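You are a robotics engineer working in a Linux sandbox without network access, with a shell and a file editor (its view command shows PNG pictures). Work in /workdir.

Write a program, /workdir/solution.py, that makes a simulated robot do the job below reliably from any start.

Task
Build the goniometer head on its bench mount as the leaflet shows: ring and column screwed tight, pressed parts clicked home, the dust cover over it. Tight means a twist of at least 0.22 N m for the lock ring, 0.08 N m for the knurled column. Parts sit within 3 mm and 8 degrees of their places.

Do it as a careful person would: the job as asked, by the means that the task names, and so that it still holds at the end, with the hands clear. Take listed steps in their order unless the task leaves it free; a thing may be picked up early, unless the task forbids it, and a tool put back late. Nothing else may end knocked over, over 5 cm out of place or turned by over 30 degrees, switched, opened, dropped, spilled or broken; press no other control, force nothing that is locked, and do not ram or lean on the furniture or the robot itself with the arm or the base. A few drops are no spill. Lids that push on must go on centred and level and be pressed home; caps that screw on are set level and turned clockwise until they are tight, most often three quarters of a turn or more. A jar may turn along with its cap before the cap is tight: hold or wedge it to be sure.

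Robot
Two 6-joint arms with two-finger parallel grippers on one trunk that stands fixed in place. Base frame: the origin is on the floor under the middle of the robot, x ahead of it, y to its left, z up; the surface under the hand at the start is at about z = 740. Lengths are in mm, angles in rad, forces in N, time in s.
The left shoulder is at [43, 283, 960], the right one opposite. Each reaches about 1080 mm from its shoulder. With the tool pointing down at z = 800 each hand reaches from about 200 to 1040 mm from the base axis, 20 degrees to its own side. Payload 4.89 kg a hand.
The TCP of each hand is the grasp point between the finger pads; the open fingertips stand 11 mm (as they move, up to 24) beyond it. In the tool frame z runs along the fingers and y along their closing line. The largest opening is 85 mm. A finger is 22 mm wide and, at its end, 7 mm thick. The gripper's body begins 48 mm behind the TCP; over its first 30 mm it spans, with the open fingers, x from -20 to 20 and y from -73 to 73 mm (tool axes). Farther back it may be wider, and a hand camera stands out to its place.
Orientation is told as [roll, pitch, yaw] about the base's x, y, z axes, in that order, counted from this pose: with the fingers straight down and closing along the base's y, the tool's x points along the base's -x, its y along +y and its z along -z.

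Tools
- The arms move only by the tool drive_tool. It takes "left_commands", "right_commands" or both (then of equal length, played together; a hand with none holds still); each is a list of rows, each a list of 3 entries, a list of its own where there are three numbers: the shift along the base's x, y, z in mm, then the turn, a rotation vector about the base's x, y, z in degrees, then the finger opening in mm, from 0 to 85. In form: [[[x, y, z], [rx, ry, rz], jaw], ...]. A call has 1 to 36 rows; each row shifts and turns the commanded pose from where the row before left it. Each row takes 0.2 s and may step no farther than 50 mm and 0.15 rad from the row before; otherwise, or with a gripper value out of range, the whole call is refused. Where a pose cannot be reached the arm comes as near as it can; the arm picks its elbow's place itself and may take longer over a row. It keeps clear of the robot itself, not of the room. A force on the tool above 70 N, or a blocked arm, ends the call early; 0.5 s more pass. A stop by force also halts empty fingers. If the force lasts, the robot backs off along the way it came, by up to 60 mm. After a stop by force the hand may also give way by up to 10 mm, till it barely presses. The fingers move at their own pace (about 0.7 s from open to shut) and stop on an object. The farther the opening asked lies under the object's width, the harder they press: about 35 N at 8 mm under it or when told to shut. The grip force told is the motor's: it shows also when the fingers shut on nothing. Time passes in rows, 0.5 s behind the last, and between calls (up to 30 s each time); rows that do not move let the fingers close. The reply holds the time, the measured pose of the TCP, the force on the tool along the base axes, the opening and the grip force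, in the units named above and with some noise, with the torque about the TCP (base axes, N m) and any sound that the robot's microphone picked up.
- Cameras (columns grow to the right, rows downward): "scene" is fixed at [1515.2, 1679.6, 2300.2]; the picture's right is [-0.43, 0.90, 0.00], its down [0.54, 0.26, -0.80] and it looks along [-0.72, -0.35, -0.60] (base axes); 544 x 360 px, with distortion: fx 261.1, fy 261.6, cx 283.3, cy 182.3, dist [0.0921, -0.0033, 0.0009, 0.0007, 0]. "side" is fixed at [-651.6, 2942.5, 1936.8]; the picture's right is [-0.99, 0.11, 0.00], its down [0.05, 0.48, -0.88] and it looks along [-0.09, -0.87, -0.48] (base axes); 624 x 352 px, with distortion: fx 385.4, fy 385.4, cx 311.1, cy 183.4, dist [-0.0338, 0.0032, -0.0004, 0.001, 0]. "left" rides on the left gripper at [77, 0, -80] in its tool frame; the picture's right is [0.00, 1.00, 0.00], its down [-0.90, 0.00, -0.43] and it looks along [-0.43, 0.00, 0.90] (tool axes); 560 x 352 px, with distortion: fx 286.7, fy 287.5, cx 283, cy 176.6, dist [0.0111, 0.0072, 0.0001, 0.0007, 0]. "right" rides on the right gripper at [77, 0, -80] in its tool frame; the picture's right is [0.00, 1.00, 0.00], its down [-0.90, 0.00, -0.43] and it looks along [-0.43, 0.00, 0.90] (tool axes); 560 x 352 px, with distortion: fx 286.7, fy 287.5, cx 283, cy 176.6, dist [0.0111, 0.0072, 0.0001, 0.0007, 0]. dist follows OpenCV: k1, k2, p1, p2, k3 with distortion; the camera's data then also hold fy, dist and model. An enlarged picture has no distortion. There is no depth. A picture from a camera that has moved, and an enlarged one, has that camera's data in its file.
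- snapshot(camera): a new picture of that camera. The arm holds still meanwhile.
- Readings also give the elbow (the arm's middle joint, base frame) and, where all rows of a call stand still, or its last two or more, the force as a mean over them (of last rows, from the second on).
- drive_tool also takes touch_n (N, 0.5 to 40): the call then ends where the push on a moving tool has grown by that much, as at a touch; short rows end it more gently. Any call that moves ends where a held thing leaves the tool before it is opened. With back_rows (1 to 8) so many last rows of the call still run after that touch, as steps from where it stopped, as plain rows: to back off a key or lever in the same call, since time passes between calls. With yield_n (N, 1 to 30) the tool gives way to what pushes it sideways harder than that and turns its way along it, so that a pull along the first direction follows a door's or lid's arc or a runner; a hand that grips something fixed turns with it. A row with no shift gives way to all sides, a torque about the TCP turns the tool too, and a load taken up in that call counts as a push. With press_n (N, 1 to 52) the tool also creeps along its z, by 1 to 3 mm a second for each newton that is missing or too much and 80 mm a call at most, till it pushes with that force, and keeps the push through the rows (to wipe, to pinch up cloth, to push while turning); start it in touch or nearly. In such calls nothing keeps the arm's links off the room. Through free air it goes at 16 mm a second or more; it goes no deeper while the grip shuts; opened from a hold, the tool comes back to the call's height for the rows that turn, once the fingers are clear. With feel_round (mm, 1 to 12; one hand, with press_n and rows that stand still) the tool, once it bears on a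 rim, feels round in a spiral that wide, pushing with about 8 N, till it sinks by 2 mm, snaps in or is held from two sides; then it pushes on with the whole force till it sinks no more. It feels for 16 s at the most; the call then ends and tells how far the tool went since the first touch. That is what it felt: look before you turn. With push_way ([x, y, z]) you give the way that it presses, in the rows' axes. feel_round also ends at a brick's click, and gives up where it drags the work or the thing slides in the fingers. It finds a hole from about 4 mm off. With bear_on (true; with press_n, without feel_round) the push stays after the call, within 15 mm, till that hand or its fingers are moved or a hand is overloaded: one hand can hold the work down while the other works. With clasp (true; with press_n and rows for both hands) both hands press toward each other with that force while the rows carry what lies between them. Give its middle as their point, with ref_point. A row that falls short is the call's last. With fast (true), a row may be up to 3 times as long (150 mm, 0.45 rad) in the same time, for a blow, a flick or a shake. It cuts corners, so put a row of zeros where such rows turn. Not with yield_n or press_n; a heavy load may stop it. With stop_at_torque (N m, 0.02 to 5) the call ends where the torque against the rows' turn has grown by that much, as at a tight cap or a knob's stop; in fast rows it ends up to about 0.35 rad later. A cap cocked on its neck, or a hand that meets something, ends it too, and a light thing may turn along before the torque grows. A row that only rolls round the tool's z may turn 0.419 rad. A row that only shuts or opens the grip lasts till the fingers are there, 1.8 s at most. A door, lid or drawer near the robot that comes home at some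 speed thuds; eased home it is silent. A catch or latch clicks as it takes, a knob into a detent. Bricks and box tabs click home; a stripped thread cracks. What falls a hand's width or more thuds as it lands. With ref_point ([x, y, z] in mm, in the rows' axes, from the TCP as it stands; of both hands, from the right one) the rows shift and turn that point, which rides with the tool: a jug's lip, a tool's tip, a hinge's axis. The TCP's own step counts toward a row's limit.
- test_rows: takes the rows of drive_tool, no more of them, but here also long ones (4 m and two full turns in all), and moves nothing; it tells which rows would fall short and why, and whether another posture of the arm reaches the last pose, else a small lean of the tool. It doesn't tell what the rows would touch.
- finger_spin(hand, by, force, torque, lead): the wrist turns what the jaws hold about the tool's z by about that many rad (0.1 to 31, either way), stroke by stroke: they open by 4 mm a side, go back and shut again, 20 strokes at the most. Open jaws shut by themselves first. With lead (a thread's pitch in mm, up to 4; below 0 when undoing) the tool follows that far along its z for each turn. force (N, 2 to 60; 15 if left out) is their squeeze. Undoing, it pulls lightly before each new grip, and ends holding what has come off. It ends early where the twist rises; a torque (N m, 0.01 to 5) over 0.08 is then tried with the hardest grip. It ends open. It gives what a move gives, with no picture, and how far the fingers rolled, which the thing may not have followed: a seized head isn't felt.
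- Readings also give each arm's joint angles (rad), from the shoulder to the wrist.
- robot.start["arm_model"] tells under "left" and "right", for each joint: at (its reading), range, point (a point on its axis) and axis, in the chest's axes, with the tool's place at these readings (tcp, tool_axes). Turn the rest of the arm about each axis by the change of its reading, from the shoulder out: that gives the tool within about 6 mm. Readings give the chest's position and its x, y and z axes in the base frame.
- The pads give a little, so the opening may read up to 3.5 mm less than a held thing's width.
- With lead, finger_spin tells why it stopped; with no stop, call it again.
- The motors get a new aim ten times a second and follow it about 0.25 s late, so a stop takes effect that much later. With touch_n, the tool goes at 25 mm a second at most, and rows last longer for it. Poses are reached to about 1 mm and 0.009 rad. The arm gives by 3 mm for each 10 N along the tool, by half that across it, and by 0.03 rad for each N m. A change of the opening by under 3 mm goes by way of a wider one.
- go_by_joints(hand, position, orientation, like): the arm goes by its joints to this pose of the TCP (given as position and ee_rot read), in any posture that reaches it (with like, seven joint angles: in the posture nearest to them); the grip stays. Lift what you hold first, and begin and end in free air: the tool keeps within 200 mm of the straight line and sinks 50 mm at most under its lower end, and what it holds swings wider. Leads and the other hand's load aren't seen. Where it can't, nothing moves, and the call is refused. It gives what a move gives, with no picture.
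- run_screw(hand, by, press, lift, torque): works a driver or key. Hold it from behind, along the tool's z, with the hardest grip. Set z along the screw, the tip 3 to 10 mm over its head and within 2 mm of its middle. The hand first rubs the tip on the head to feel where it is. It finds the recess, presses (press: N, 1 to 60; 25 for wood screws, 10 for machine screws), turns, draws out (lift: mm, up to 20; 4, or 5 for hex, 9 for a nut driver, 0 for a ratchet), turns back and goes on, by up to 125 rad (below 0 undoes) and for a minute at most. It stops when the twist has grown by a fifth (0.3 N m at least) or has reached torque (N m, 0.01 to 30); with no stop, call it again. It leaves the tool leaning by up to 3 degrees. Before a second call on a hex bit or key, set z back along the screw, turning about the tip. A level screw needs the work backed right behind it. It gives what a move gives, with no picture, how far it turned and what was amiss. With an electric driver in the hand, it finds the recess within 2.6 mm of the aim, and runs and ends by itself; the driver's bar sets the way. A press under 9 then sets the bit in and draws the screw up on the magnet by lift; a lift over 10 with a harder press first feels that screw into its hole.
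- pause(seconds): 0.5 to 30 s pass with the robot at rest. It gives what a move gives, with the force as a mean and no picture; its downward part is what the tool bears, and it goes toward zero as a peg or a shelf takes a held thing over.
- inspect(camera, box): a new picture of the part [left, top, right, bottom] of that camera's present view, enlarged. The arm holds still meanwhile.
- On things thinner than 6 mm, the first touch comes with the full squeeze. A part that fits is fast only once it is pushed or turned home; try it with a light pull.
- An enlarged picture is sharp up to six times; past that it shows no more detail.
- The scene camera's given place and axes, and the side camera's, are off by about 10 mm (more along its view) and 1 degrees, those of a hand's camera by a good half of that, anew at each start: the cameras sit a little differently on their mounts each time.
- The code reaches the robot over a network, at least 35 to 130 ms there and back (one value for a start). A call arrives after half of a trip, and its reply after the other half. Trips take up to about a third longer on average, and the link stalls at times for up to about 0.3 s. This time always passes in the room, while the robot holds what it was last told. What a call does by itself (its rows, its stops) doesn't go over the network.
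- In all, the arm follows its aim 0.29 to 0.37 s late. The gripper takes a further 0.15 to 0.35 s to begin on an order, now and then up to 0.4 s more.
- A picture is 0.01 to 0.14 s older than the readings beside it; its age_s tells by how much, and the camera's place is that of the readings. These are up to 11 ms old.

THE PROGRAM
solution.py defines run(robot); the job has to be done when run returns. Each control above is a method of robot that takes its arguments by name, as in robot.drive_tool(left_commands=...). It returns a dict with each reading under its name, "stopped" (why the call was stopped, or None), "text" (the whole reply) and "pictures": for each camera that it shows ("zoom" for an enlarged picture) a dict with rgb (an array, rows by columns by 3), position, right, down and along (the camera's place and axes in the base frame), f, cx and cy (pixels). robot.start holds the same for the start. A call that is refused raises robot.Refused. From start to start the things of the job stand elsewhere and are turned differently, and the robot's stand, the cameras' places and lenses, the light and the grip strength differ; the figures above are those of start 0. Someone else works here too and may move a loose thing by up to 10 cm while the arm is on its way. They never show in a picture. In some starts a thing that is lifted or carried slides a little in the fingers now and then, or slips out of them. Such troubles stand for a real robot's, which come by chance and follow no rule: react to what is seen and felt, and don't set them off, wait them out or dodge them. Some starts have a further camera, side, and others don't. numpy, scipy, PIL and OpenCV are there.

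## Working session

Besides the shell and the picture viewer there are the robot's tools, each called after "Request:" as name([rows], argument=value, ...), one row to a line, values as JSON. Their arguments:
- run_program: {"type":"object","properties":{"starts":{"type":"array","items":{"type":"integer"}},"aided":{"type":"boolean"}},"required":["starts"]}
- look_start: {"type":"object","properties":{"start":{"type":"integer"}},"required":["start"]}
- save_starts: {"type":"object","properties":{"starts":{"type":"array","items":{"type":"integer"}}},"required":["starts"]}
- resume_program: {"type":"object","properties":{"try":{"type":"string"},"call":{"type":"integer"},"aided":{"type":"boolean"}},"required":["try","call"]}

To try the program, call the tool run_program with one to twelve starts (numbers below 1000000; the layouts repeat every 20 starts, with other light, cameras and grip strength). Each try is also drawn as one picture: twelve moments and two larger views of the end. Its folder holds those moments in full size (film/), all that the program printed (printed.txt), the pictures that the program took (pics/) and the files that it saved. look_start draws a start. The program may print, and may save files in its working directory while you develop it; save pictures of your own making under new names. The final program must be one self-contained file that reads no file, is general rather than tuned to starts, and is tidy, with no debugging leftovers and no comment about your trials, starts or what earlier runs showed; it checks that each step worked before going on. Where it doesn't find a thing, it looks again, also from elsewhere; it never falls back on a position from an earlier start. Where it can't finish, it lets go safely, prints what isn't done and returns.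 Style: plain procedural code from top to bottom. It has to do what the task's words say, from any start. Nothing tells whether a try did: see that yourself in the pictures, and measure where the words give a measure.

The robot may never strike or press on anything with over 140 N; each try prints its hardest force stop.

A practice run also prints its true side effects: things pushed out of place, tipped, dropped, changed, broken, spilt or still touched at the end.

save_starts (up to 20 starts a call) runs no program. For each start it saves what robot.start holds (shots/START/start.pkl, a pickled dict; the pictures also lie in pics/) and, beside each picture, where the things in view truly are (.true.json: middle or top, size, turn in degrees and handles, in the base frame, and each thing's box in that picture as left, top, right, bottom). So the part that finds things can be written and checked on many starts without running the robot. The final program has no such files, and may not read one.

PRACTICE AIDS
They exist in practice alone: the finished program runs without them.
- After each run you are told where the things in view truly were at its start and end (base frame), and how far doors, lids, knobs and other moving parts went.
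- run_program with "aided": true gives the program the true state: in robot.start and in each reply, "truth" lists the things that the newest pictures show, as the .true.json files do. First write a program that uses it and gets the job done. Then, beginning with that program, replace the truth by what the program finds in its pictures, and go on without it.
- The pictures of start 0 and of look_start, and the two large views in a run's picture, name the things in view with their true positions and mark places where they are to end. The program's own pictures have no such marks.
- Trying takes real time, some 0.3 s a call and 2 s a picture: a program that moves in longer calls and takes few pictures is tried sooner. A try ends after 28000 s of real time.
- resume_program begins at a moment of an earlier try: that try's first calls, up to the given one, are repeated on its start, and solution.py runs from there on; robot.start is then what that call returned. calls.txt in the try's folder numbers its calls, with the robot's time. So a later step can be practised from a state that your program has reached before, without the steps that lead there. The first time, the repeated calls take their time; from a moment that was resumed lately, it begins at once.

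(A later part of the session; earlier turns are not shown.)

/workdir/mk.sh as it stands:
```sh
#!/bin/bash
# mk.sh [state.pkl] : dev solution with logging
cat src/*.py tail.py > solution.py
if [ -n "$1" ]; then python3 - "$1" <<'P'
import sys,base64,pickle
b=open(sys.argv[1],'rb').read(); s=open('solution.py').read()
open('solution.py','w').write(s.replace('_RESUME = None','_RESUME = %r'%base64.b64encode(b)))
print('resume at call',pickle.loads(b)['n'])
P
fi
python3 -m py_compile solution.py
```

```bash
cd /workdir; cat tail.py; cat smoke.py
```

```text
# ================================================================ DEV ONLY
import pickle as _pk, time as _tm, traceback as _tb, copy as _cp, base64 as _b64
np.set_printoptions(precision=1, suppress=True, linewidth=220)
_D = dict(n=0, depth=0, pics=[], f=None, cur='')
_NAME={'base':'head base','ring':'lock ring','rail':'rail plate','lower':'lower slide','upper':'upper slide','pin':'stop pin','column':'knurled column','cup':'pin cup','sample':'orange sample pin','cover':'dust cover','mount':'bench mount'}
def _log(*a):
    if _D['f'] is None: _D['f'] = open('log.txt', 'w')
    _D['f'].write(' ' * _D['depth'] + ' '.join(str(x) for x in a) + '\n'); _D['f'].flush()
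def _v(x, p=1): return '[' + ' '.join(('%.*f' % (p, k)).replace('-0.0 ', '0 ') for k in x) + ']'
def _p(T): return '%s y%.1f t%.1f' % (_v(T[:3, 3]), yaw_of(T), tilt_of(T))
def _err(name, T):
    k = kind_of(name); P = SHAPES[k]['points']; c = put(T, (P.min(0) + P.max(0)) / 2)
    ts = [t for t in now.get('truth') or [] if t['name'] == _NAME[k]]
    if not ts: return ''
    t = min(ts, key=lambda t: norm(c - t['centre']))
    return 'ERR%s dyaw%.1f tilt%.0f/%s' % (_v(c - t['centre']), wrapped(yaw_of(T) - t['yaw'] - 90), tilt_of(T), t.get('tilt'))
_ask = ask
_LIMIT = 2100
def ask(control, **a):
    _D['n'] += 1
    if now['clock'] > _LIMIT: raise TimeoutError('dev limit')
    try: _ask(control, **a)
    except Setback: 
        _log('#%d LOST' % _D['n'], now['text'][-200:].replace('\n', ' | ')); raise
    if control == 'inspect': return
    hand = next((h for h in SIDE if h + '_commands' in a), held.get('hand', _D.get('hand', 'left'))); _D['hand'] = hand
    s = ''
    if control == 'drive_tool':
        rows = a[hand + '_commands']
        s = '%s%d d%s r%s j%.0f ' % (hand[0], len(rows), _v(np.sum([r[0] for r in rows], 0)), _v(np.sum([r[1] for r in rows], 0), 0), rows[-1][2])
        s += ' '.join('%s=%s' % kv for kv in a.items() if 'commands' not in kv[0] and kv[0] != 'push_way')
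    else: s = control
    extra = [l for l in now['text'].split('\n') if l and not l.startswith(('left_', 'right_', 'clock', 'chest', 'truth')) and 'joints allow' not in l]
    extra = ' '.join(extra).replace('the force on the tool changed by as much as was asked', 'TOUCH')
    if 'TOUCH' in extra: extra = 'TOUCH' + (' snap' if 'snap' in extra else '')
    part = ''
    if held.get('hand') == hand and _D['cur'] in SEATS and SEATS[_D['cur']][0] in built:
        o = put(inv(seat_of(_D['cur'])), (pose_of(hand) @ held['pose'])[:3, 3])
        if norm(o) < 60: part = 'P' + _v(o)
    _log('#%d t%.0f' % (_D['n'], now['clock']), s, '>', _v(now[hand + '_position']), part, 'F' + _v(now[hand + '_contact_force']), 'Mz%.2f' % now[hand + '_moment'][2], 'op%.1f/%.0f' % (now[hand + '_opening'], now[hand + '_grip_force']), extra[:170])
_picture = picture
def picture(hand, box):
    v = _picture(hand, box)
    _D['pics'].append(dict(n=_D['n'], hand=hand, f=v['f'], cx=v['centre'][0] + 0.5, cy=v['centre'][1] + 0.5, tool=pose_of(hand), opening=now[hand + '_opening'], seating=seating[hand].copy(),
        state=_cp.deepcopy(dict(scenery=scenery, built=built, loose=loose, held=held)), truth=now.get('truth'), by=[f.name for f in _tb.extract_stack()[:-1] if f.name not in ('w', 'run', '<module>')][-4:], cur=_D['cur']))
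    _log('#%d pic' % _D['n'], hand, _D['pics'][-1]['by'][-2:])
    return v
def _wrap(name, before=lambda *a, **k: '', after=lambda r, *a, **k: r):
    f = globals()[name]
    def w(*a, **k):
        _log('@' + name, before(*a, **k)); _D['depth'] += 1; t0 = _tm.process_time()
        try: r = f(*a, **k)
        except Exception as e:
            _D['depth'] -= 1; _log('!' + name, repr(e)); raise
        _D['depth'] -= 1
        _log('=' + name, after(r, *a, **k), 'cpu%.0f' % (_tm.process_time() - t0)); return r
    globals()[name] = w
def _stock(): return ' | '.join('%s %s %s' % (n, _p(T), '') for n, T in loose.items())
def _heldinfo():
    if not held: return ''
    return 'held %s %s' % (_v(held['pose'][:3, 3]), _v(np.degrees(rotation_of(held['pose'] @ inv(_D.get('hp', held['pose'])))))) + ' ' + _err(held['name'], pose_of(held['hand']) @ held['pose'])
def _plan(c, name, *a):
    if not c: return None
    hand, grip, w, o, goal = c
    return '%s w%d+%d tip%s yaw%d/%d lean%d/%d' % (hand, w, o - w, _v(put(grip, [0, 0, fingertip(w)])), yaw_of(loose[name] @ grip @ DOWN), yaw_of(goal @ grip @ DOWN), tilt_of(loose[name] @ grip @ DOWN), tilt_of(goal @ grip @ DOWN))
def _fit_on(name):
    _D['cur'] = name
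    _pk.dump(dict(n=_D['n'], scenery=scenery, built=built, loose=loose, aim=aim, jaw=jaw, seating=seating, leads=leads, false_leads=false_leads,
                  now={k: v for k, v in now.items() if k not in ('robot', 'pictures', 'lenses')}, lenses={h: dict(now['lenses'][h], rgb=now['lenses'][h]['rgb'].shape) for h in SIDE}), open('state_%s.pkl' % name, 'wb'))
    _pk.dump(_D['pics'], open('pics.pkl', 'wb'))
    return '%s t%.0f call %d' % (name, now['clock'], _D['n'])
def _picked(name, hand, grip, *a):
    _D['hp'] = inv(grip); return name
_wrap('get_bearings', after=lambda r: '%s mount %s leaflet %s | %s' % (r, _p(built['mount']) if r else '', _p(scenery['leaflet']) if 'leaflet' in scenery else None, _stock()))
_wrap('calibrate_camera', lambda h: h, lambda r, h: '%s %s %s mount %s %s' % (r, _v(seating[h][:3, 3]), _v(np.degrees(rotation_of(seating[h])), 2), _p(built['mount']), _err('mount', built['mount'])))
_wrap('survey', after=lambda r: _stock())
_wrap('identify', lambda k, T: k + ' ' + _p(T), lambda r, k, T: r and '%s %s %s' % (r[0], _p(r[1]), _err(*r)))
_wrap('plan', lambda n, *a: n, _plan)
_wrap('pick', _picked, lambda r, *a: '%s %s' % (r, _heldinfo()))
_wrap('has_slid', after=lambda r, h: '%s %s' % (r, _heldinfo()))
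_wrap('measure_head', after=lambda r, h: ' | '.join('%s %s %s' % (n, _p(built[n]), _err(n, built[n])) for n in dict.fromkeys(['mount', list(built)[-1]])))
_wrap('where_on_head', after=lambda r, n, h: None if r is None else _v(r) + ' truth: ' + _err(n, seat_of(n)))
_wrap('fit_on', _fit_on)
for _n in ('insert', 'slide_on', 'screw_tight', 'set_aside', 'put_down', 'nudge_home', 'back_off', 'wiggle'):
    if _n in globals(): _wrap(_n)
for _n in ('fit', 'likeliest'):
    def _mk(f, nm):
        def w(*a, **k):
            r = f(*a, **k)
            caller = _tb.extract_stack(limit=3)
            if any(c.name in ('pick', 'measure_head', 'where_on_head', 'has_slid', 'look_again') for c in caller[-2:-1]) or caller[-2].name.startswith('<') and caller[0].name in ('pick', 'where_on_head', 'has_slid', 'look_again'):
                _D.setdefault('m', []).append(round(r[1], 2))
            return r
        return w
    globals()[_n] = _mk(globals()[_n], _n)
_log0 = _log
def _log(*a):
    m = _D.pop('m', None)
    if m: _log0('~', m)
    _log0(*a)
_run = run
_RESUME = None
def run(robot):
    try:
        if _RESUME:
            S = _pk.loads(_b64.b64decode(_RESUME))
            for k in ('scenery', 'built', 'loose', 'aim', 'jaw', 'seating'): globals()[k].update(S[k])
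            leads[:] = S['leads']; false_leads[:] = S['false_leads']; _D['n'] = 0
            lenses = {h: dict(l, rgb=np.zeros(l['rgb'], np.uint8)) for h, l in S['lenses'].items()}
            st = dict(S['now']); st.update(robot.start); st['pictures'] = lenses
            robot.start.update(st)
            keep = _cp.deepcopy({k: S[k] for k in ('aim', 'jaw', 'seating')})
            def gb():
                for k in keep: globals()[k].update(keep[k])
                return True
            fo = fit_on
            globals().update(get_bearings=gb, fit_on=lambda name: name in built or fo(name))
        _run(robot)
    except Exception:
        _log(_tb.format_exc()); print(_tb.format_exc()[-(40 if 'dev limit' in _tb.format_exc() else 500):])
    finally:
        _log('END t%.0f calls %d' % (now['clock'], _D['n']))
        _pk.dump(_D['pics'], open('pics.pkl', 'wb'))
import os,pickle,sys
import p1, numpy as np
k=int(sys.argv[1]); p1.setup(k); TL=dict(p1.loose); TM=p1.built['mount']; TS=dict(p1.scenery)
os.makedirs('/tmp/smoke',exist_ok=True); src=open('/workdir/solution.py').read(); os.chdir('/tmp/smoke')
a,b=src.split('# ================================================================ DEV ONLY')
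G={}; exec(compile(a,'solution.py','exec'),G)
G['fit']=lambda s,T,*a,**k:(T,0.8); G['locate']=lambda s,P,*a,**k:[(1,T) for T in P]; G['likeliest']=lambda k,T,*a:(T,0.8)
G['calibrate']=lambda v,m:(np.eye(4),m,0.8); G['find_scenery']=lambda v:G['scenery'].update(TS)
def sightings(kind,views,upright,near=None,together=False):
    if kind=='mount': return [(0.8,kind,TM)]
    return [(0.8,kind,T) for n,T in TL.items() if n.rstrip('12')==kind and upright and (near is None or np.linalg.norm(T[:2,3]-near[:2])<45)]
G['colours']=lambda v:{c:np.ones((350,560),bool) for c in G['COLOUR'].values()}; G['sightings']=sightings; G['refined']=lambda k,T,v:(0.05,T); G['keyed']=lambda T,v:T
exec(compile('\n'*a.count('\n')+b,'solution.py','exec'),G)
from scipy.spatial.transform import Rotation as R
class Robot:
    class Refused(Exception): pass
    def __init__(s):
        s.start=pickle.load(open(f'/workdir/shots/{k%20}/start.pkl','rb')); s.r=dict(s.start); s.r['text']=''; s.rolled=0; s.part=None
        s.T={h:p1.frame(*s.r[h+'_position']) for h in ('left','right')}
    def drive_tool(s,**a):
        s.r['stopped']=None; s.r['text']=''
        for h in ('left','right'):
            rows=a.get(h+'_commands',[]); assert len(rows)<=36
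            for d,r,j in rows:
                roll=abs(np.radians(r)@s.T[h][:3,2]); 
                assert np.linalg.norm(d)<=50 and 0<=j<=85 and (np.linalg.norm(np.radians(r))<=0.15 or roll<=0.419 and np.linalg.norm(np.radians(r))-roll<1e-3),(d,r,j)
                s.T[h][:3,3]+=d; s.T[h][:3,:3]=R.from_rotvec(np.radians(r)).as_matrix()@s.T[h][:3,:3]; s.r['clock']+=0.2
                s.r[h+'_joint angles']=list(s.r[h+'_joint angles']); s.r[h+'_joint angles'][6]+=np.radians(r[2])*(1 if h=='left' else -1)
                cur=G['_D']['cur']; w=s.r[h+'_opening']
                if j==0 and w>0 and cur and not s.part:
                    tip=s.T[h][:3,3]; s.part=cur
                    s.r[h+'_opening']=s.w
                elif j>0:
                    if s.part and G['_D'].get('last'): 
                        n,T=G['_D'].pop('last'); TL[min(TL,key=lambda o:np.linalg.norm(TL[o][:3,3]-n[:3,3]))]=T
                    s.r[h+'_opening']=j; s.part=None
                if j==0 and 'stop_at_torque' in a or s.rolled>25.5 and j==0:
                    s.rolled+=-np.radians(r[2])
                    if s.rolled>25.1: s.r[h+'_moment']=[0,0,(s.rolled-25.1)*0.5]; s.r['stopped']='torque' if 'stop_at_torque' in a else None
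                    if s.r['stopped']: s.rolled+=0.45; break
            if rows:
                if G['held']: G['_D']['last']=(G['held']['origin'],s.T[h]@G['DOWN']@G['held']['pose'])
                s.r[h+'_position']=s.T[h][:3,3].tolist(); s.r[h+'_ee_rot']=R.from_matrix(s.T[h][:3,:3]).as_euler('xyz').tolist()
                an=G['angles_for'](h,s.T[h]@G['DOWN'])
                if an is None: G['_log']('NOREACH')
                else: 
                    if abs(an[6]-s.r[h+'_joint angles'][6])>3: G['_log']('WRAP',an[6],s.r[h+'_joint angles'][6])
                    s.r[h+'_joint angles']=an.tolist()
        return s.r
    def pause(s,seconds): return s.r
    def inspect(s,camera,box):
        assert 0<=box[0]<box[2]<=560 and 0<=box[1]<box[3]<=352,box
        return dict(s.r,pictures=dict(zoom=dict(rgb=np.zeros((350,560,3),np.uint8),f=286*560/(box[2]-box[0]),cx=280,cy=175)))
rob=Robot()
pk=G['pick']
def pick(n,h,g,w,o): rob.w=w; rob.rolled=0; rob.r[h+'_moment']=[0,0,0]; return pk(n,h,g,w,o)
G['pick']=pick
G['run'](rob)
```

```bash
cd /workdir; export OMP_NUM_THREADS=1 OPENBLAS_NUM_THREADS=1; sed -i "s/_wrap('measure_head', after=lambda r, h: /_wrap('measure_head', after=lambda r, h, top: /" tail.py; ./mk.sh; time python3 smoke.py 19 2>&1 | tail -5
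```

```text
The head is built and covered.
real	0m34.884s
user	0m33.718s
sys	0m0.443s
```

```bash
cd /workdir; cat src/a_geometry.py src/b_vision.py
```

```text
"""Builds the goniometer head on its bench mount and puts the dust cover over it.

Things are found by fitting edge models to the hand cameras' pictures. Poses are 4 x 4
matrices in the base frame, lengths are in mm, and a part's origin is the middle of its foot.
"""
import itertools
import math

import cv2
import numpy as np
from numpy.linalg import inv, norm
from scipy.spatial import ConvexHull
from scipy.spatial.transform import Rotation


# ---------------------------------------------------------------- poses

def frame(x=0.0, y=0.0, z=0.0, yaw=0.0):
    c, s = math.cos(math.radians(yaw)), math.sin(math.radians(yaw))
    return np.array([[c, -s, 0, x], [s, c, 0, y], [0, 0, 1, z], [0, 0, 0, 1.0]])


def turned(rotation, about=(0, 0, 0)):
    """The pose change that turns by a rotation vector (rad) about a point."""
    T = np.eye(4)
    T[:3, :3] = cv2.Rodrigues(np.array(rotation, float))[0]
    T[:3, 3] = about - T[:3, :3] @ about
    return T


def pitched(degrees):
    return turned([0, math.radians(degrees), 0])


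def put(T, points):
    return np.asarray(points, float) @ T[:3, :3].T + T[:3, 3]


def rotation_of(T):
    return Rotation.from_matrix(T[:3, :3]).as_rotvec()


def yaw_of(T):
    return math.degrees(math.atan2(T[1, 0] - T[0, 1], T[0, 0] + T[1, 1]))


def tilt_of(T):
    return math.degrees(math.acos(np.clip(T[2, 2], -1, 1)))


def wrapped(degrees):
    return (degrees + 180) % 360 - 180


def onto(a, b):
    """The shortest rotation vector that takes direction a to direction b."""
    axis = np.cross(a, b)
    return axis / max(norm(axis), 1e-9) * math.atan2(norm(axis), np.dot(a, b))


# ---------------------------------------------------------------- shapes

def lathe(*profile, x=0.0, y=0.0):
    return "lathe", np.array(profile, float), np.array([x, y, 0.0])


def circle(radius, z, x=0.0, y=0.0):
    return lathe((radius, z), x=x, y=y)


def solid(corners):
    return "solid", np.array(corners, float), np.zeros(3)


def box(x0, x1, y0, y1, z0, z1):
    return solid(list(itertools.product((x0, x1), (y0, y1), (z0, z1))))


def quarter_turned(pieces):
    R = frame(yaw=-90)
    return [(kind, put(R, data) if kind == "solid" else data, put(R, at)) for kind, data, at in pieces]


def build(*pieces, step=1.0):
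    """Edge points, convex hulls and cones of a shape.

    An edge row holds point, direction and the normals of the two faces beside it. Only a
    chamfer's edges keep those normals: they count only where they form the outline.
    """
    edges, cones, corners = [], [], []
    for kind, data, at in pieces:
        if kind == "solid":
            hull = ConvexHull(data)
            corners.append(data)
            for i, k in itertools.product(range(len(hull.simplices)), range(3)):
                j = hull.neighbors[i, k]
                if j > i and hull.equations[i, :3] @ hull.equations[j, :3] < 0.995:
                    edges.append(straight_edge(*data[np.delete(hull.simplices[i], k)], step))
            continue
        sides = np.diff(np.vstack([(0, data[0, 1]), data, (0, data[-1, 1])]), axis=0)
        for i, (r, z) in enumerate(data):
            out = ring_of(max(16, int(2 * np.pi * r / step)))
            chamfer = len(data) > 1 and any(s.all() and norm(s) < 2.2 for s in sides[i:i + 2])
            faces = [chamfer * (out * dz - [0, 0, dr]) for dr, dz in sides[i:i + 2]]
            edges.append(np.hstack([at + out * r + [0, 0, z], np.cross([0, 0, 1], out), *faces]))
        for (r0, z0), (r1, z1) in zip(data, data[1:]):
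            if z1 > z0:
                cones.append((at, r0, z0, r1, z1))
                corners.append(np.vstack([at + ring_of(24) * r + [0, 0, z] for r, z in ((r0, z0), (r1, z1))]))
    hulls = [np.unique(ConvexHull(c).equations.round(5), axis=0) for c in corners]
    weights = [ConvexHull(c).volume for c in corners]
    middle = np.average([c.mean(0) for c in corners], axis=0, weights=weights)
    edges = np.vstack(edges)
    return dict(edges=edges, points=edges[:, :3], hulls=hulls, cones=cones, corners=corners, step=step,
                bounds=[(c.min(0), c.max(0)) for c in corners], middle=middle,
                radius=norm(edges[:, :3] - middle, axis=1).max())


def ring_of(count):
    a = np.arange(count) * 2 * np.pi / count
    return np.c_[np.cos(a), np.sin(a), 0 * a]


def straight_edge(a, b, step):
    count = max(2, int(norm(b - a) / step))
    rows = np.zeros((count, 12))
    rows[:, :3] = a + np.outer((np.arange(count) + 0.5) / count, b - a)
    rows[:, 3:6] = (b - a) / norm(b - a)
    return rows


def dovetail(z):
    """What a slide runs on: end wall, dovetail and the hole for the stop pin."""
    section = ((15.3, 4.7, 0), (15.3, 7, 5), (-10, 4.7, 0), (-10, 7, 5), (-15, 3, 0), (-15, 4.5, 3))
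    ridge = solid([(x, side * y, z + h) for side in (-1, 1) for x, y, h in section])
    return [box(15.3, 20.6, -15, 15, z, z + 7), ridge, circle(2.1, z, x=-21.6)]


def runners(left, right):
    return [solid([(x, side * y, z) for x in (-15, 15) for y, z in ((4.9, 0), (7.6, 5.2), (end, 0), (end, 5.2))])
            for side, end in ((1, left), (-1, right))]


SHAPES = dict(
    mount=build(lathe((55, 0), (55, 11.2), (54.2, 12), (35.2, 12), (35.2, 18.4), (34, 20), (17.9, 20), (17.9, 31.6),
                      (4, 32), (4, 37), (3, 38)),
                lathe((1.4, 32), (1.4, 34.5), (0.9, 35), x=12), box(-51.3, -41.7, -15.15, 15.15, 12.2, 12.3)),
    base=build(lathe((18, 0), (18, 6), (13, 6), (13, 23), (12, 24), (4, 24), (4, 29), (3, 30)),
               lathe((1.4, 24), (1.4, 26.5), (0.9, 27), x=9.3), circle(4.2, 0), circle(1.8, 0, x=12)),
    ring=build(lathe((25, 0), (25, 16.6), (24.6, 17)), circle(13.6, 17), circle(25, 12), circle(18.5, 0)),
    rail=build(*quarter_turned([box(-29.1, 20.6, -15, 15, 0, 7)] + dovetail(7)), circle(1.8, 7, x=9.3),
               circle(4.2, 0), circle(1.8, 0, x=9.3), circle(2.1, 0, y=21.6)),
    lower=build(box(-29.1, 20.6, -15, 15, 5.2, 12), *dovetail(12), *quarter_turned(runners(20.6, 29.1))),
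    upper=build(box(-15, 15, -15, 15, 5.2, 12), *runners(15, 15), lathe((2.9, 12), (2.9, 19.3), (2.2, 20))),
    pin=build(lathe((1.85, 0), (1.85, 6), (5.3, 6), (6, 6.7), (6, 29.2), (5.2, 30)), step=0.7),
    column=build(lathe((6.5, 0), (6.5, 13), (10.8, 13), (10.8, 23.2), (10, 24), (3, 24), (3, 29.2), (2.2, 30)),
                 circle(3.5, 0), circle(6.5, 9), step=0.7),
    cup=build(lathe((8.5, 0), (9, 0.5), (9, 13.5), (8.5, 14)), circle(6.5, 14), circle(3.6, 0), circle(9, 6), circle(9, 10),
              step=0.7),
    sample=build(lathe((5.3, 0), (6, 0.7), (6, 11), (5, 12), (0.5, 12), (0.5, 21)), step=0.7),
    cover=build(lathe((39, 0), (39, 141), (10, 141), (10, 159), (9, 160)), step=2),
    leaflet=build(solid([(x + d, y, z) for x, z in ((0, 0), (96, 265)) for d in (0, 1) for y in (-210, 210)]), step=4),
    board=build(box(-110, 150, -310, 310, -8, 0), box(-30, 70, 298, 310, 0, 16), box(-30, 70, -310, -298, 0, 16),
                box(-74, -56, -180, -100, 0, 8), box(-72.5, -57.5, 125.5, 160.5, 0, 8),
                lathe((2.5, 0), (2.5, 6), x=15, y=-120), lathe((2.5, 0), (2.5, 6), x=15, y=-190),
                lathe((8.7, 0), (8.7, 12), x=-50, y=-250), circle(8.7, 16, x=-50, y=-250), step=2),
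)
KEY = build(lathe((1.4, 24), (1.4, 26.5), (0.9, 27), x=9.3), step=0.3)
ROUND = ("mount", "base", "ring", "pin", "column", "cup", "sample", "cover")
COLOUR = dict(mount="black", base="grey", ring="gold", rail="grey", lower="blue", upper="red", pin="dark",
              column="gold", cup="dark", sample="orange", cover="dark")
TABLE_Z, BOARD_Z = 740.0, 748.0
WALL = 630   # the bench ends at a wall, this far to the right of the board's middle
PAD = 130

CAMERA = frame(77, 0, -80) @ pitched(-25.47) @ frame(yaw=90)


def fingertip(opening):
    """How far the fingertips stand beyond the TCP."""
    return np.interp(opening, (0, 12, 20, 30, 40, 50, 60, 85), (23.9, 24.3, 24.1, 23.5, 22.3, 20.7, 18.8, 10.8))


def corners_of(boxes):
    return np.array([list(itertools.product(*b.reshape(3, 2))) for b in boxes])


def hand_boxes(opening, shut):
    """The room that the hand takes between two openings, as rows of x0, x1, y0, y1, z0, z1 in the tool frame."""
    y, z = opening / 2, fingertip(shut)
    return np.array([
        (-11, 11, shut / 2, y + 7.5, z - 40, z), (-11, 11, -y - 7.5, -shut / 2, z - 40, z),
        (-11, 11, y, y + 14, z - 40, z - 6), (-11, 11, -y - 14, -y, z - 40, z - 6),
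        (-14, 14, -y - 32, y + 32, -90, z - 40), (-20, 20, -y / 2 - 51, y / 2 + 51, -90, z - 54),
        (-20, 20, -y / 4 - 64, y / 4 + 64, -100, z - 68), (-55, 98, -20, 20, -130, -82), (-40, 40, -40, 40, -280, -100)])


# ---------------------------------------------------------------- pictures

def view_of(picture, tool, offset, opening):
    """A picture with its camera's pose, and the fingers that may hide things in it."""
    boxes = corners_of(hand_boxes(opening, opening)[:5])
    boxes[4][:, 2] = boxes[4][:, 2].clip(-45, None)
    return dict(rgb=picture["rgb"], f=picture["f"], centre=np.array([picture["cx"], picture["cy"]]) - 0.5,
                T=tool @ CAMERA @ offset, fingers=[(b, tool) for b in boxes],
                blockers=[([np.unique(ConvexHull(b).equations, axis=0) for b in boxes], tool)])


def project(view, points):
    q = put(inv(view["T"]), points)
    return view["centre"] + view["f"] * q[..., :2] / np.maximum(q[..., 2:], 1)


def on_plane(view, pixels, z):
    """Where the rays of these pixels meet the level plane at height z."""
    flat = (np.asarray(pixels, float) - view["centre"]) / view["f"]
    rays = np.concatenate([flat, np.ones_like(flat[..., :1])], -1) @ view["T"][:3, :3].T
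    eye = view["T"][:3, 3]
    return eye + rays * (z - eye[2]) / rays[..., 2:]


def inside(view, pixels, margin=3):
    height, width = view["rgb"].shape[:2]
    return (pixels > margin).all(-1) & (pixels < (width - 1 - margin, height - 1 - margin)).all(-1)


def gradients(view):
    """Colour gradients as a share of the brightness round about."""
    if "gradients" not in view:
        smooth = cv2.GaussianBlur(view["rgb"].astype(np.float32), (0, 0), 0.8)
        level = 8 * (cv2.GaussianBlur(smooth, (0, 0), 6) + 20)
        view["gradients"] = cv2.Sobel(smooth, -1, 1, 0) / level, cv2.Sobel(smooth, -1, 0, 1) / level
    return view["gradients"]


def hidden(hulls, points, eye):
    covered = np.zeros(len(points), bool)
    for planes in hulls:
        start = points @ planes[:, :3].T + planes[:, 3] + 0.03
        slope = (eye - points) @ planes[:, :3].T
        t = -start / np.where(np.abs(slope) < 1e-9, 1e-9, slope)
        covered |= np.where(slope < 0, t, 0).max(1).clip(0) < np.where(slope >= 0, t, 1).min(1)
    return covered


def visible_edges(shape, T, view, most=900):
    """Edge points that the view shows, each with the normal of the plane through edge and eye."""
    eye = put(inv(T), view["T"][:3, 3])
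    edges = shape["edges"]
    sight = eye - edges[:, :3]
    rows = [edges[(edges[:, 6:9] * sight).sum(1) * (edges[:, 9:] * sight).sum(1) <= 0]]
    for at, r0, z0, r1, z1 in shape["cones"]:
        e = eye - at
        c = (r0 + (r1 - r0) / (z1 - z0) * (e[2] - z0)) / max(norm(e[:2]), 1e-6)
        if abs(c) < 0.9 and z1 - z0 > 1.7:
            for a in math.atan2(e[1], e[0]) + np.array([-1, 1]) * math.acos(c):
                out = np.array([math.cos(a), math.sin(a), 0])
                rows.append(straight_edge(at + out * r0 + [0, 0, z0], at + out * r1 + [0, 0, z1], shape["step"]))
    rows = np.vstack(rows)
    rows = rows[::1 + len(rows) // most]
    rows = rows[~hidden(shape["hulls"], rows[:, :3], eye)]
    normals = np.cross(rows[:, 3:6], rows[:, :3] - eye)
    size = norm(normals, axis=1)
    points = put(T, rows[:, :3])
    keep = size > 0.25 * norm(rows[:, :3] - eye, axis=1)
    for hulls, B in view["blockers"]:
        keep &= ~hidden(hulls, put(inv(B), points), put(inv(B), view["T"][:3, 3]))
    return points[keep], normals[keep] / size[keep, None] @ T[:3, :3].T


def measure(shape, T, view, reach):
    """Per edge point: place, normal, offset (mm) of the picture's nearest edge, and its strength."""
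    points, normals = visible_edges(shape, T, view)
    pixels = project(view, points)
    keep = inside(view, pixels)
    if keep.sum() < 5:
        return np.zeros((0, 3)), np.zeros((0, 3)), np.zeros(0), np.zeros(0)
    points, normals, pixels = points[keep], normals[keep], pixels[keep]
    across = (normals @ view["T"][:3, :3])[:, :2]
    mm = put(inv(view["T"]), points)[:, 2] / view["f"] * norm(across, axis=1)
    across /= norm(across, axis=1)[:, None]
    along = across[:, ::-1] * [-1, 1]
    span = max(1.5, reach / np.median(mm))
    steps = np.arange(-math.ceil(span) - 1, math.ceil(span) + 2)
    gx, gy = 0, 0
    for aside in (-2, 0, 2):
        at = (pixels[:, None] + steps[:, None] * across[:, None] + aside * along[:, None]).astype(np.float32)
        gx, gy = (g + cv2.remap(image, at, None, cv2.INTER_LINEAR) / 3 for g, image in zip((gx, gy), gradients(view)))
    first, second = (norm(gx * d[:, None, :1] + gy * d[:, None, 1:], axis=2) for d in (across, along))
    s = np.maximum(first - second, 0)
    peaks = (s[:, 1:-1] >= s[:, :-2]) & (s[:, 1:-1] > s[:, 2:])
    worth = np.sqrt(s[:, 1:-1]) * peaks * np.exp(-0.5 * (steps[1:-1] / (0.8 * span)) ** 2)
    best = worth.argmax(1) + 1
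    low, top, high = (s[np.arange(len(s)), best + k] for k in (-1, 0, 1))
    offsets = steps[best] + np.clip(0.5 * (low - high) / np.minimum(low - 2 * top + high, -1e-9), -0.5, 0.5)
    return points, normals, offsets * mm, np.minimum(top / 0.03, 1) * (worth.max(1) > 0)


def robust_step(J, errors, strengths, scale, slack, gone):
    """Least squares that shrugs off outliers and keeps each unknown within its slack."""
    stiffness = (0.3 / np.asarray(slack, float)) ** 2
    x = np.zeros(J.shape[1])
    for width in (0.6, 0.4, 0.3, 0.3, 0.3):
        w = strengths / (1 + ((errors - J @ x) / (scale * width)) ** 2)
        x = np.linalg.solve(J.T @ (J * w[:, None]) + np.diag(stiffness), J.T @ (w * errors) - stiffness * gone)
    return x, strengths * np.exp(-0.5 * ((errors - J @ x) / (0.5 * scale)) ** 2)


def fit(shape, T, views, slack, reaches=(2.5, 1.5, 1.0, 0.6, 0.4, 0.4)):
    """Pulls a pose onto the pictures' edges. Returns it with the share of edges that match."""
    start = T
    for reach in reaches:
        points, normals, errors, strengths = map(np.concatenate, zip(*[measure(shape, T, v, reach) for v in views]))
        if len(points) < 12:
            return T, 0.0
        middle = put(T, shape["middle"])
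        gone = np.r_[middle - put(start, shape["middle"]), rotation_of(T @ inv(start))]
        J = np.c_[normals, np.cross(points - middle, normals)]
        x, match = robust_step(J, errors, strengths, reach, slack, gone)
        T = frame(*x[:3]) @ turned(x[3:], middle) @ T
    return T, float(match.mean())


def support(shape, T, views):
    """The edge points that the pictures bear out, less a toll for each one that they don't."""
    _, _, errors, strengths = map(np.concatenate, zip(*[measure(shape, T, view, 0.5) for view in views]))
    return (strengths * np.exp(-0.5 * (errors / 0.25) ** 2) - 0.35).sum()


def edge_maps(view, zoom):
    """Edge strength (per cent) for 12 directions, on a copy of the picture scaled by zoom."""
    if zoom not in view:
        gx, gy = gradients(dict(rgb=cv2.resize(view["rgb"], None, fx=zoom, fy=zoom, interpolation=cv2.INTER_AREA)))
        xx, xy, yy = (np.einsum("ijk,ijk->ij", a, b) for a, b in ((gx, gx), (gx, gy), (gy, gy)))
        maps = []
        for c, s, _ in ring_of(24)[:12].astype(np.float32):
            across = c * c * xx + 2 * c * s * xy + s * s * yy
            edge = np.maximum(np.sqrt(across.clip(0)) - 1.5 * np.sqrt((xx + yy - across).clip(0)) - 0.004, 0)
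            edge *= 100 / (edge + 0.03)
            maps.append(np.round(cv2.GaussianBlur(edge, (0, 0), 0.8) - 0.7 * cv2.GaussianBlur(edge, (0, 0), 5)).astype(np.int8))
        view[zoom] = np.pad(maps, ((0, 0), (PAD, PAD), (PAD, PAD)))
    return view[zoom]


def locate(shape, poses, view, radius, grain=0.6):
    """Slides each pose sideways to where its edges match best. Returns (match, pose), best first."""
    depth = put(inv(view["T"]) @ poses[0], shape["middle"])[2]
    zoom = min(1.0, 1.5 ** round(math.log(max(depth, 60) / view["f"] / grain, 1.5)))
    maps = edge_maps(view, zoom)
    r = min(int(radius * view["f"] * zoom / max(depth, 60)) + 1, PAD // 2)
    found = []
    for T in poses:
        points, normals = visible_edges(shape, T, view, 400)
        across = normals @ view["T"][:3, :3]
        bins = np.round(np.arctan2(across[:, 1], across[:, 0]) * 12 / np.pi).astype(int) % 12
        pixels = np.round((project(view, points) + 0.5) * zoom - 0.5).astype(int) + PAD
        total = np.zeros((2 * r + 1, 2 * r + 1), np.int32)
        for (u, v), k in zip(pixels.tolist(), bins):
            if r <= u < maps.shape[2] - r and r <= v < maps.shape[1] - r:
                total += maps[k, v - r:v + r + 1, u - r:u + r + 1]
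        v, u = np.unravel_index(total.argmax(), total.shape)
        middle = put(T, shape["middle"])
        there = on_plane(view, project(view, middle) + np.array([u - r, v - r]) / zoom, middle[2])
        found.append((total[v, u] / 100 / max(len(points), 30), frame(*(there - middle)) @ T))
    return sorted(found, key=lambda f: -f[0])


def calibrate(views, mount):
    """How a hand's camera sits on its gripper, from views of the mount. Also gives the mount's pose."""
    shape, offset, own = SHAPES["mount"], np.eye(4), []
    for view in views:
        sight = put(mount, shape["middle"]) - view["T"][:3, 3]
        depths = [frame(*(sight * k / norm(sight))) @ mount for k in range(-24, 25, 4)]
        tries = [fit(shape, T, [view], (20, 20, 20, 0.002, 0.002, 0.1)) for _, T in locate(shape, depths, view, 22)[:2]]
        own.append(max(tries, key=lambda f: f[1])[0])
    for scale in (30, 3, 1.5, 0.8, 0.5, 0.4, 0.4):
        rows = []
        for view, T in zip(views, own):
            T = T if scale > 1 else mount
            points, normals, errors, strengths = measure(shape, T, view, min(scale, 0.8))
            shared = put(mount @ inv(T), points)
            R, eye = view["T"][:3, :3], view["T"][:3, 3]
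            rows.append(np.c_[-normals @ R, -np.cross(shared - eye, normals) @ R, normals[:, :2],
                              np.cross(shared - mount[:3, 3], normals)[:, 2],
                              errors + ((points - shared) * normals).sum(1), strengths])
        rows = np.vstack(rows)
        x, match = robust_step(rows[:, :9], rows[:, 9], rows[:, 10], scale, (5, 5, 5, 0.01, 0.01, 0.01, 50, 50, 0.5),
                               np.r_[offset[:3, 3], rotation_of(offset), 0, 0, 0])
        change = frame(*x[:3]) @ turned(x[3:6])
        own = [view["T"] @ change @ inv(view["T"]) @ T for view, T in zip(views, own)]
        for view in views:
            view["T"] = view["T"] @ change
        offset, mount = offset @ change, frame(*x[6:8]) @ mount @ frame(yaw=math.degrees(x[8]))
    return offset, mount, float(match.mean())
```

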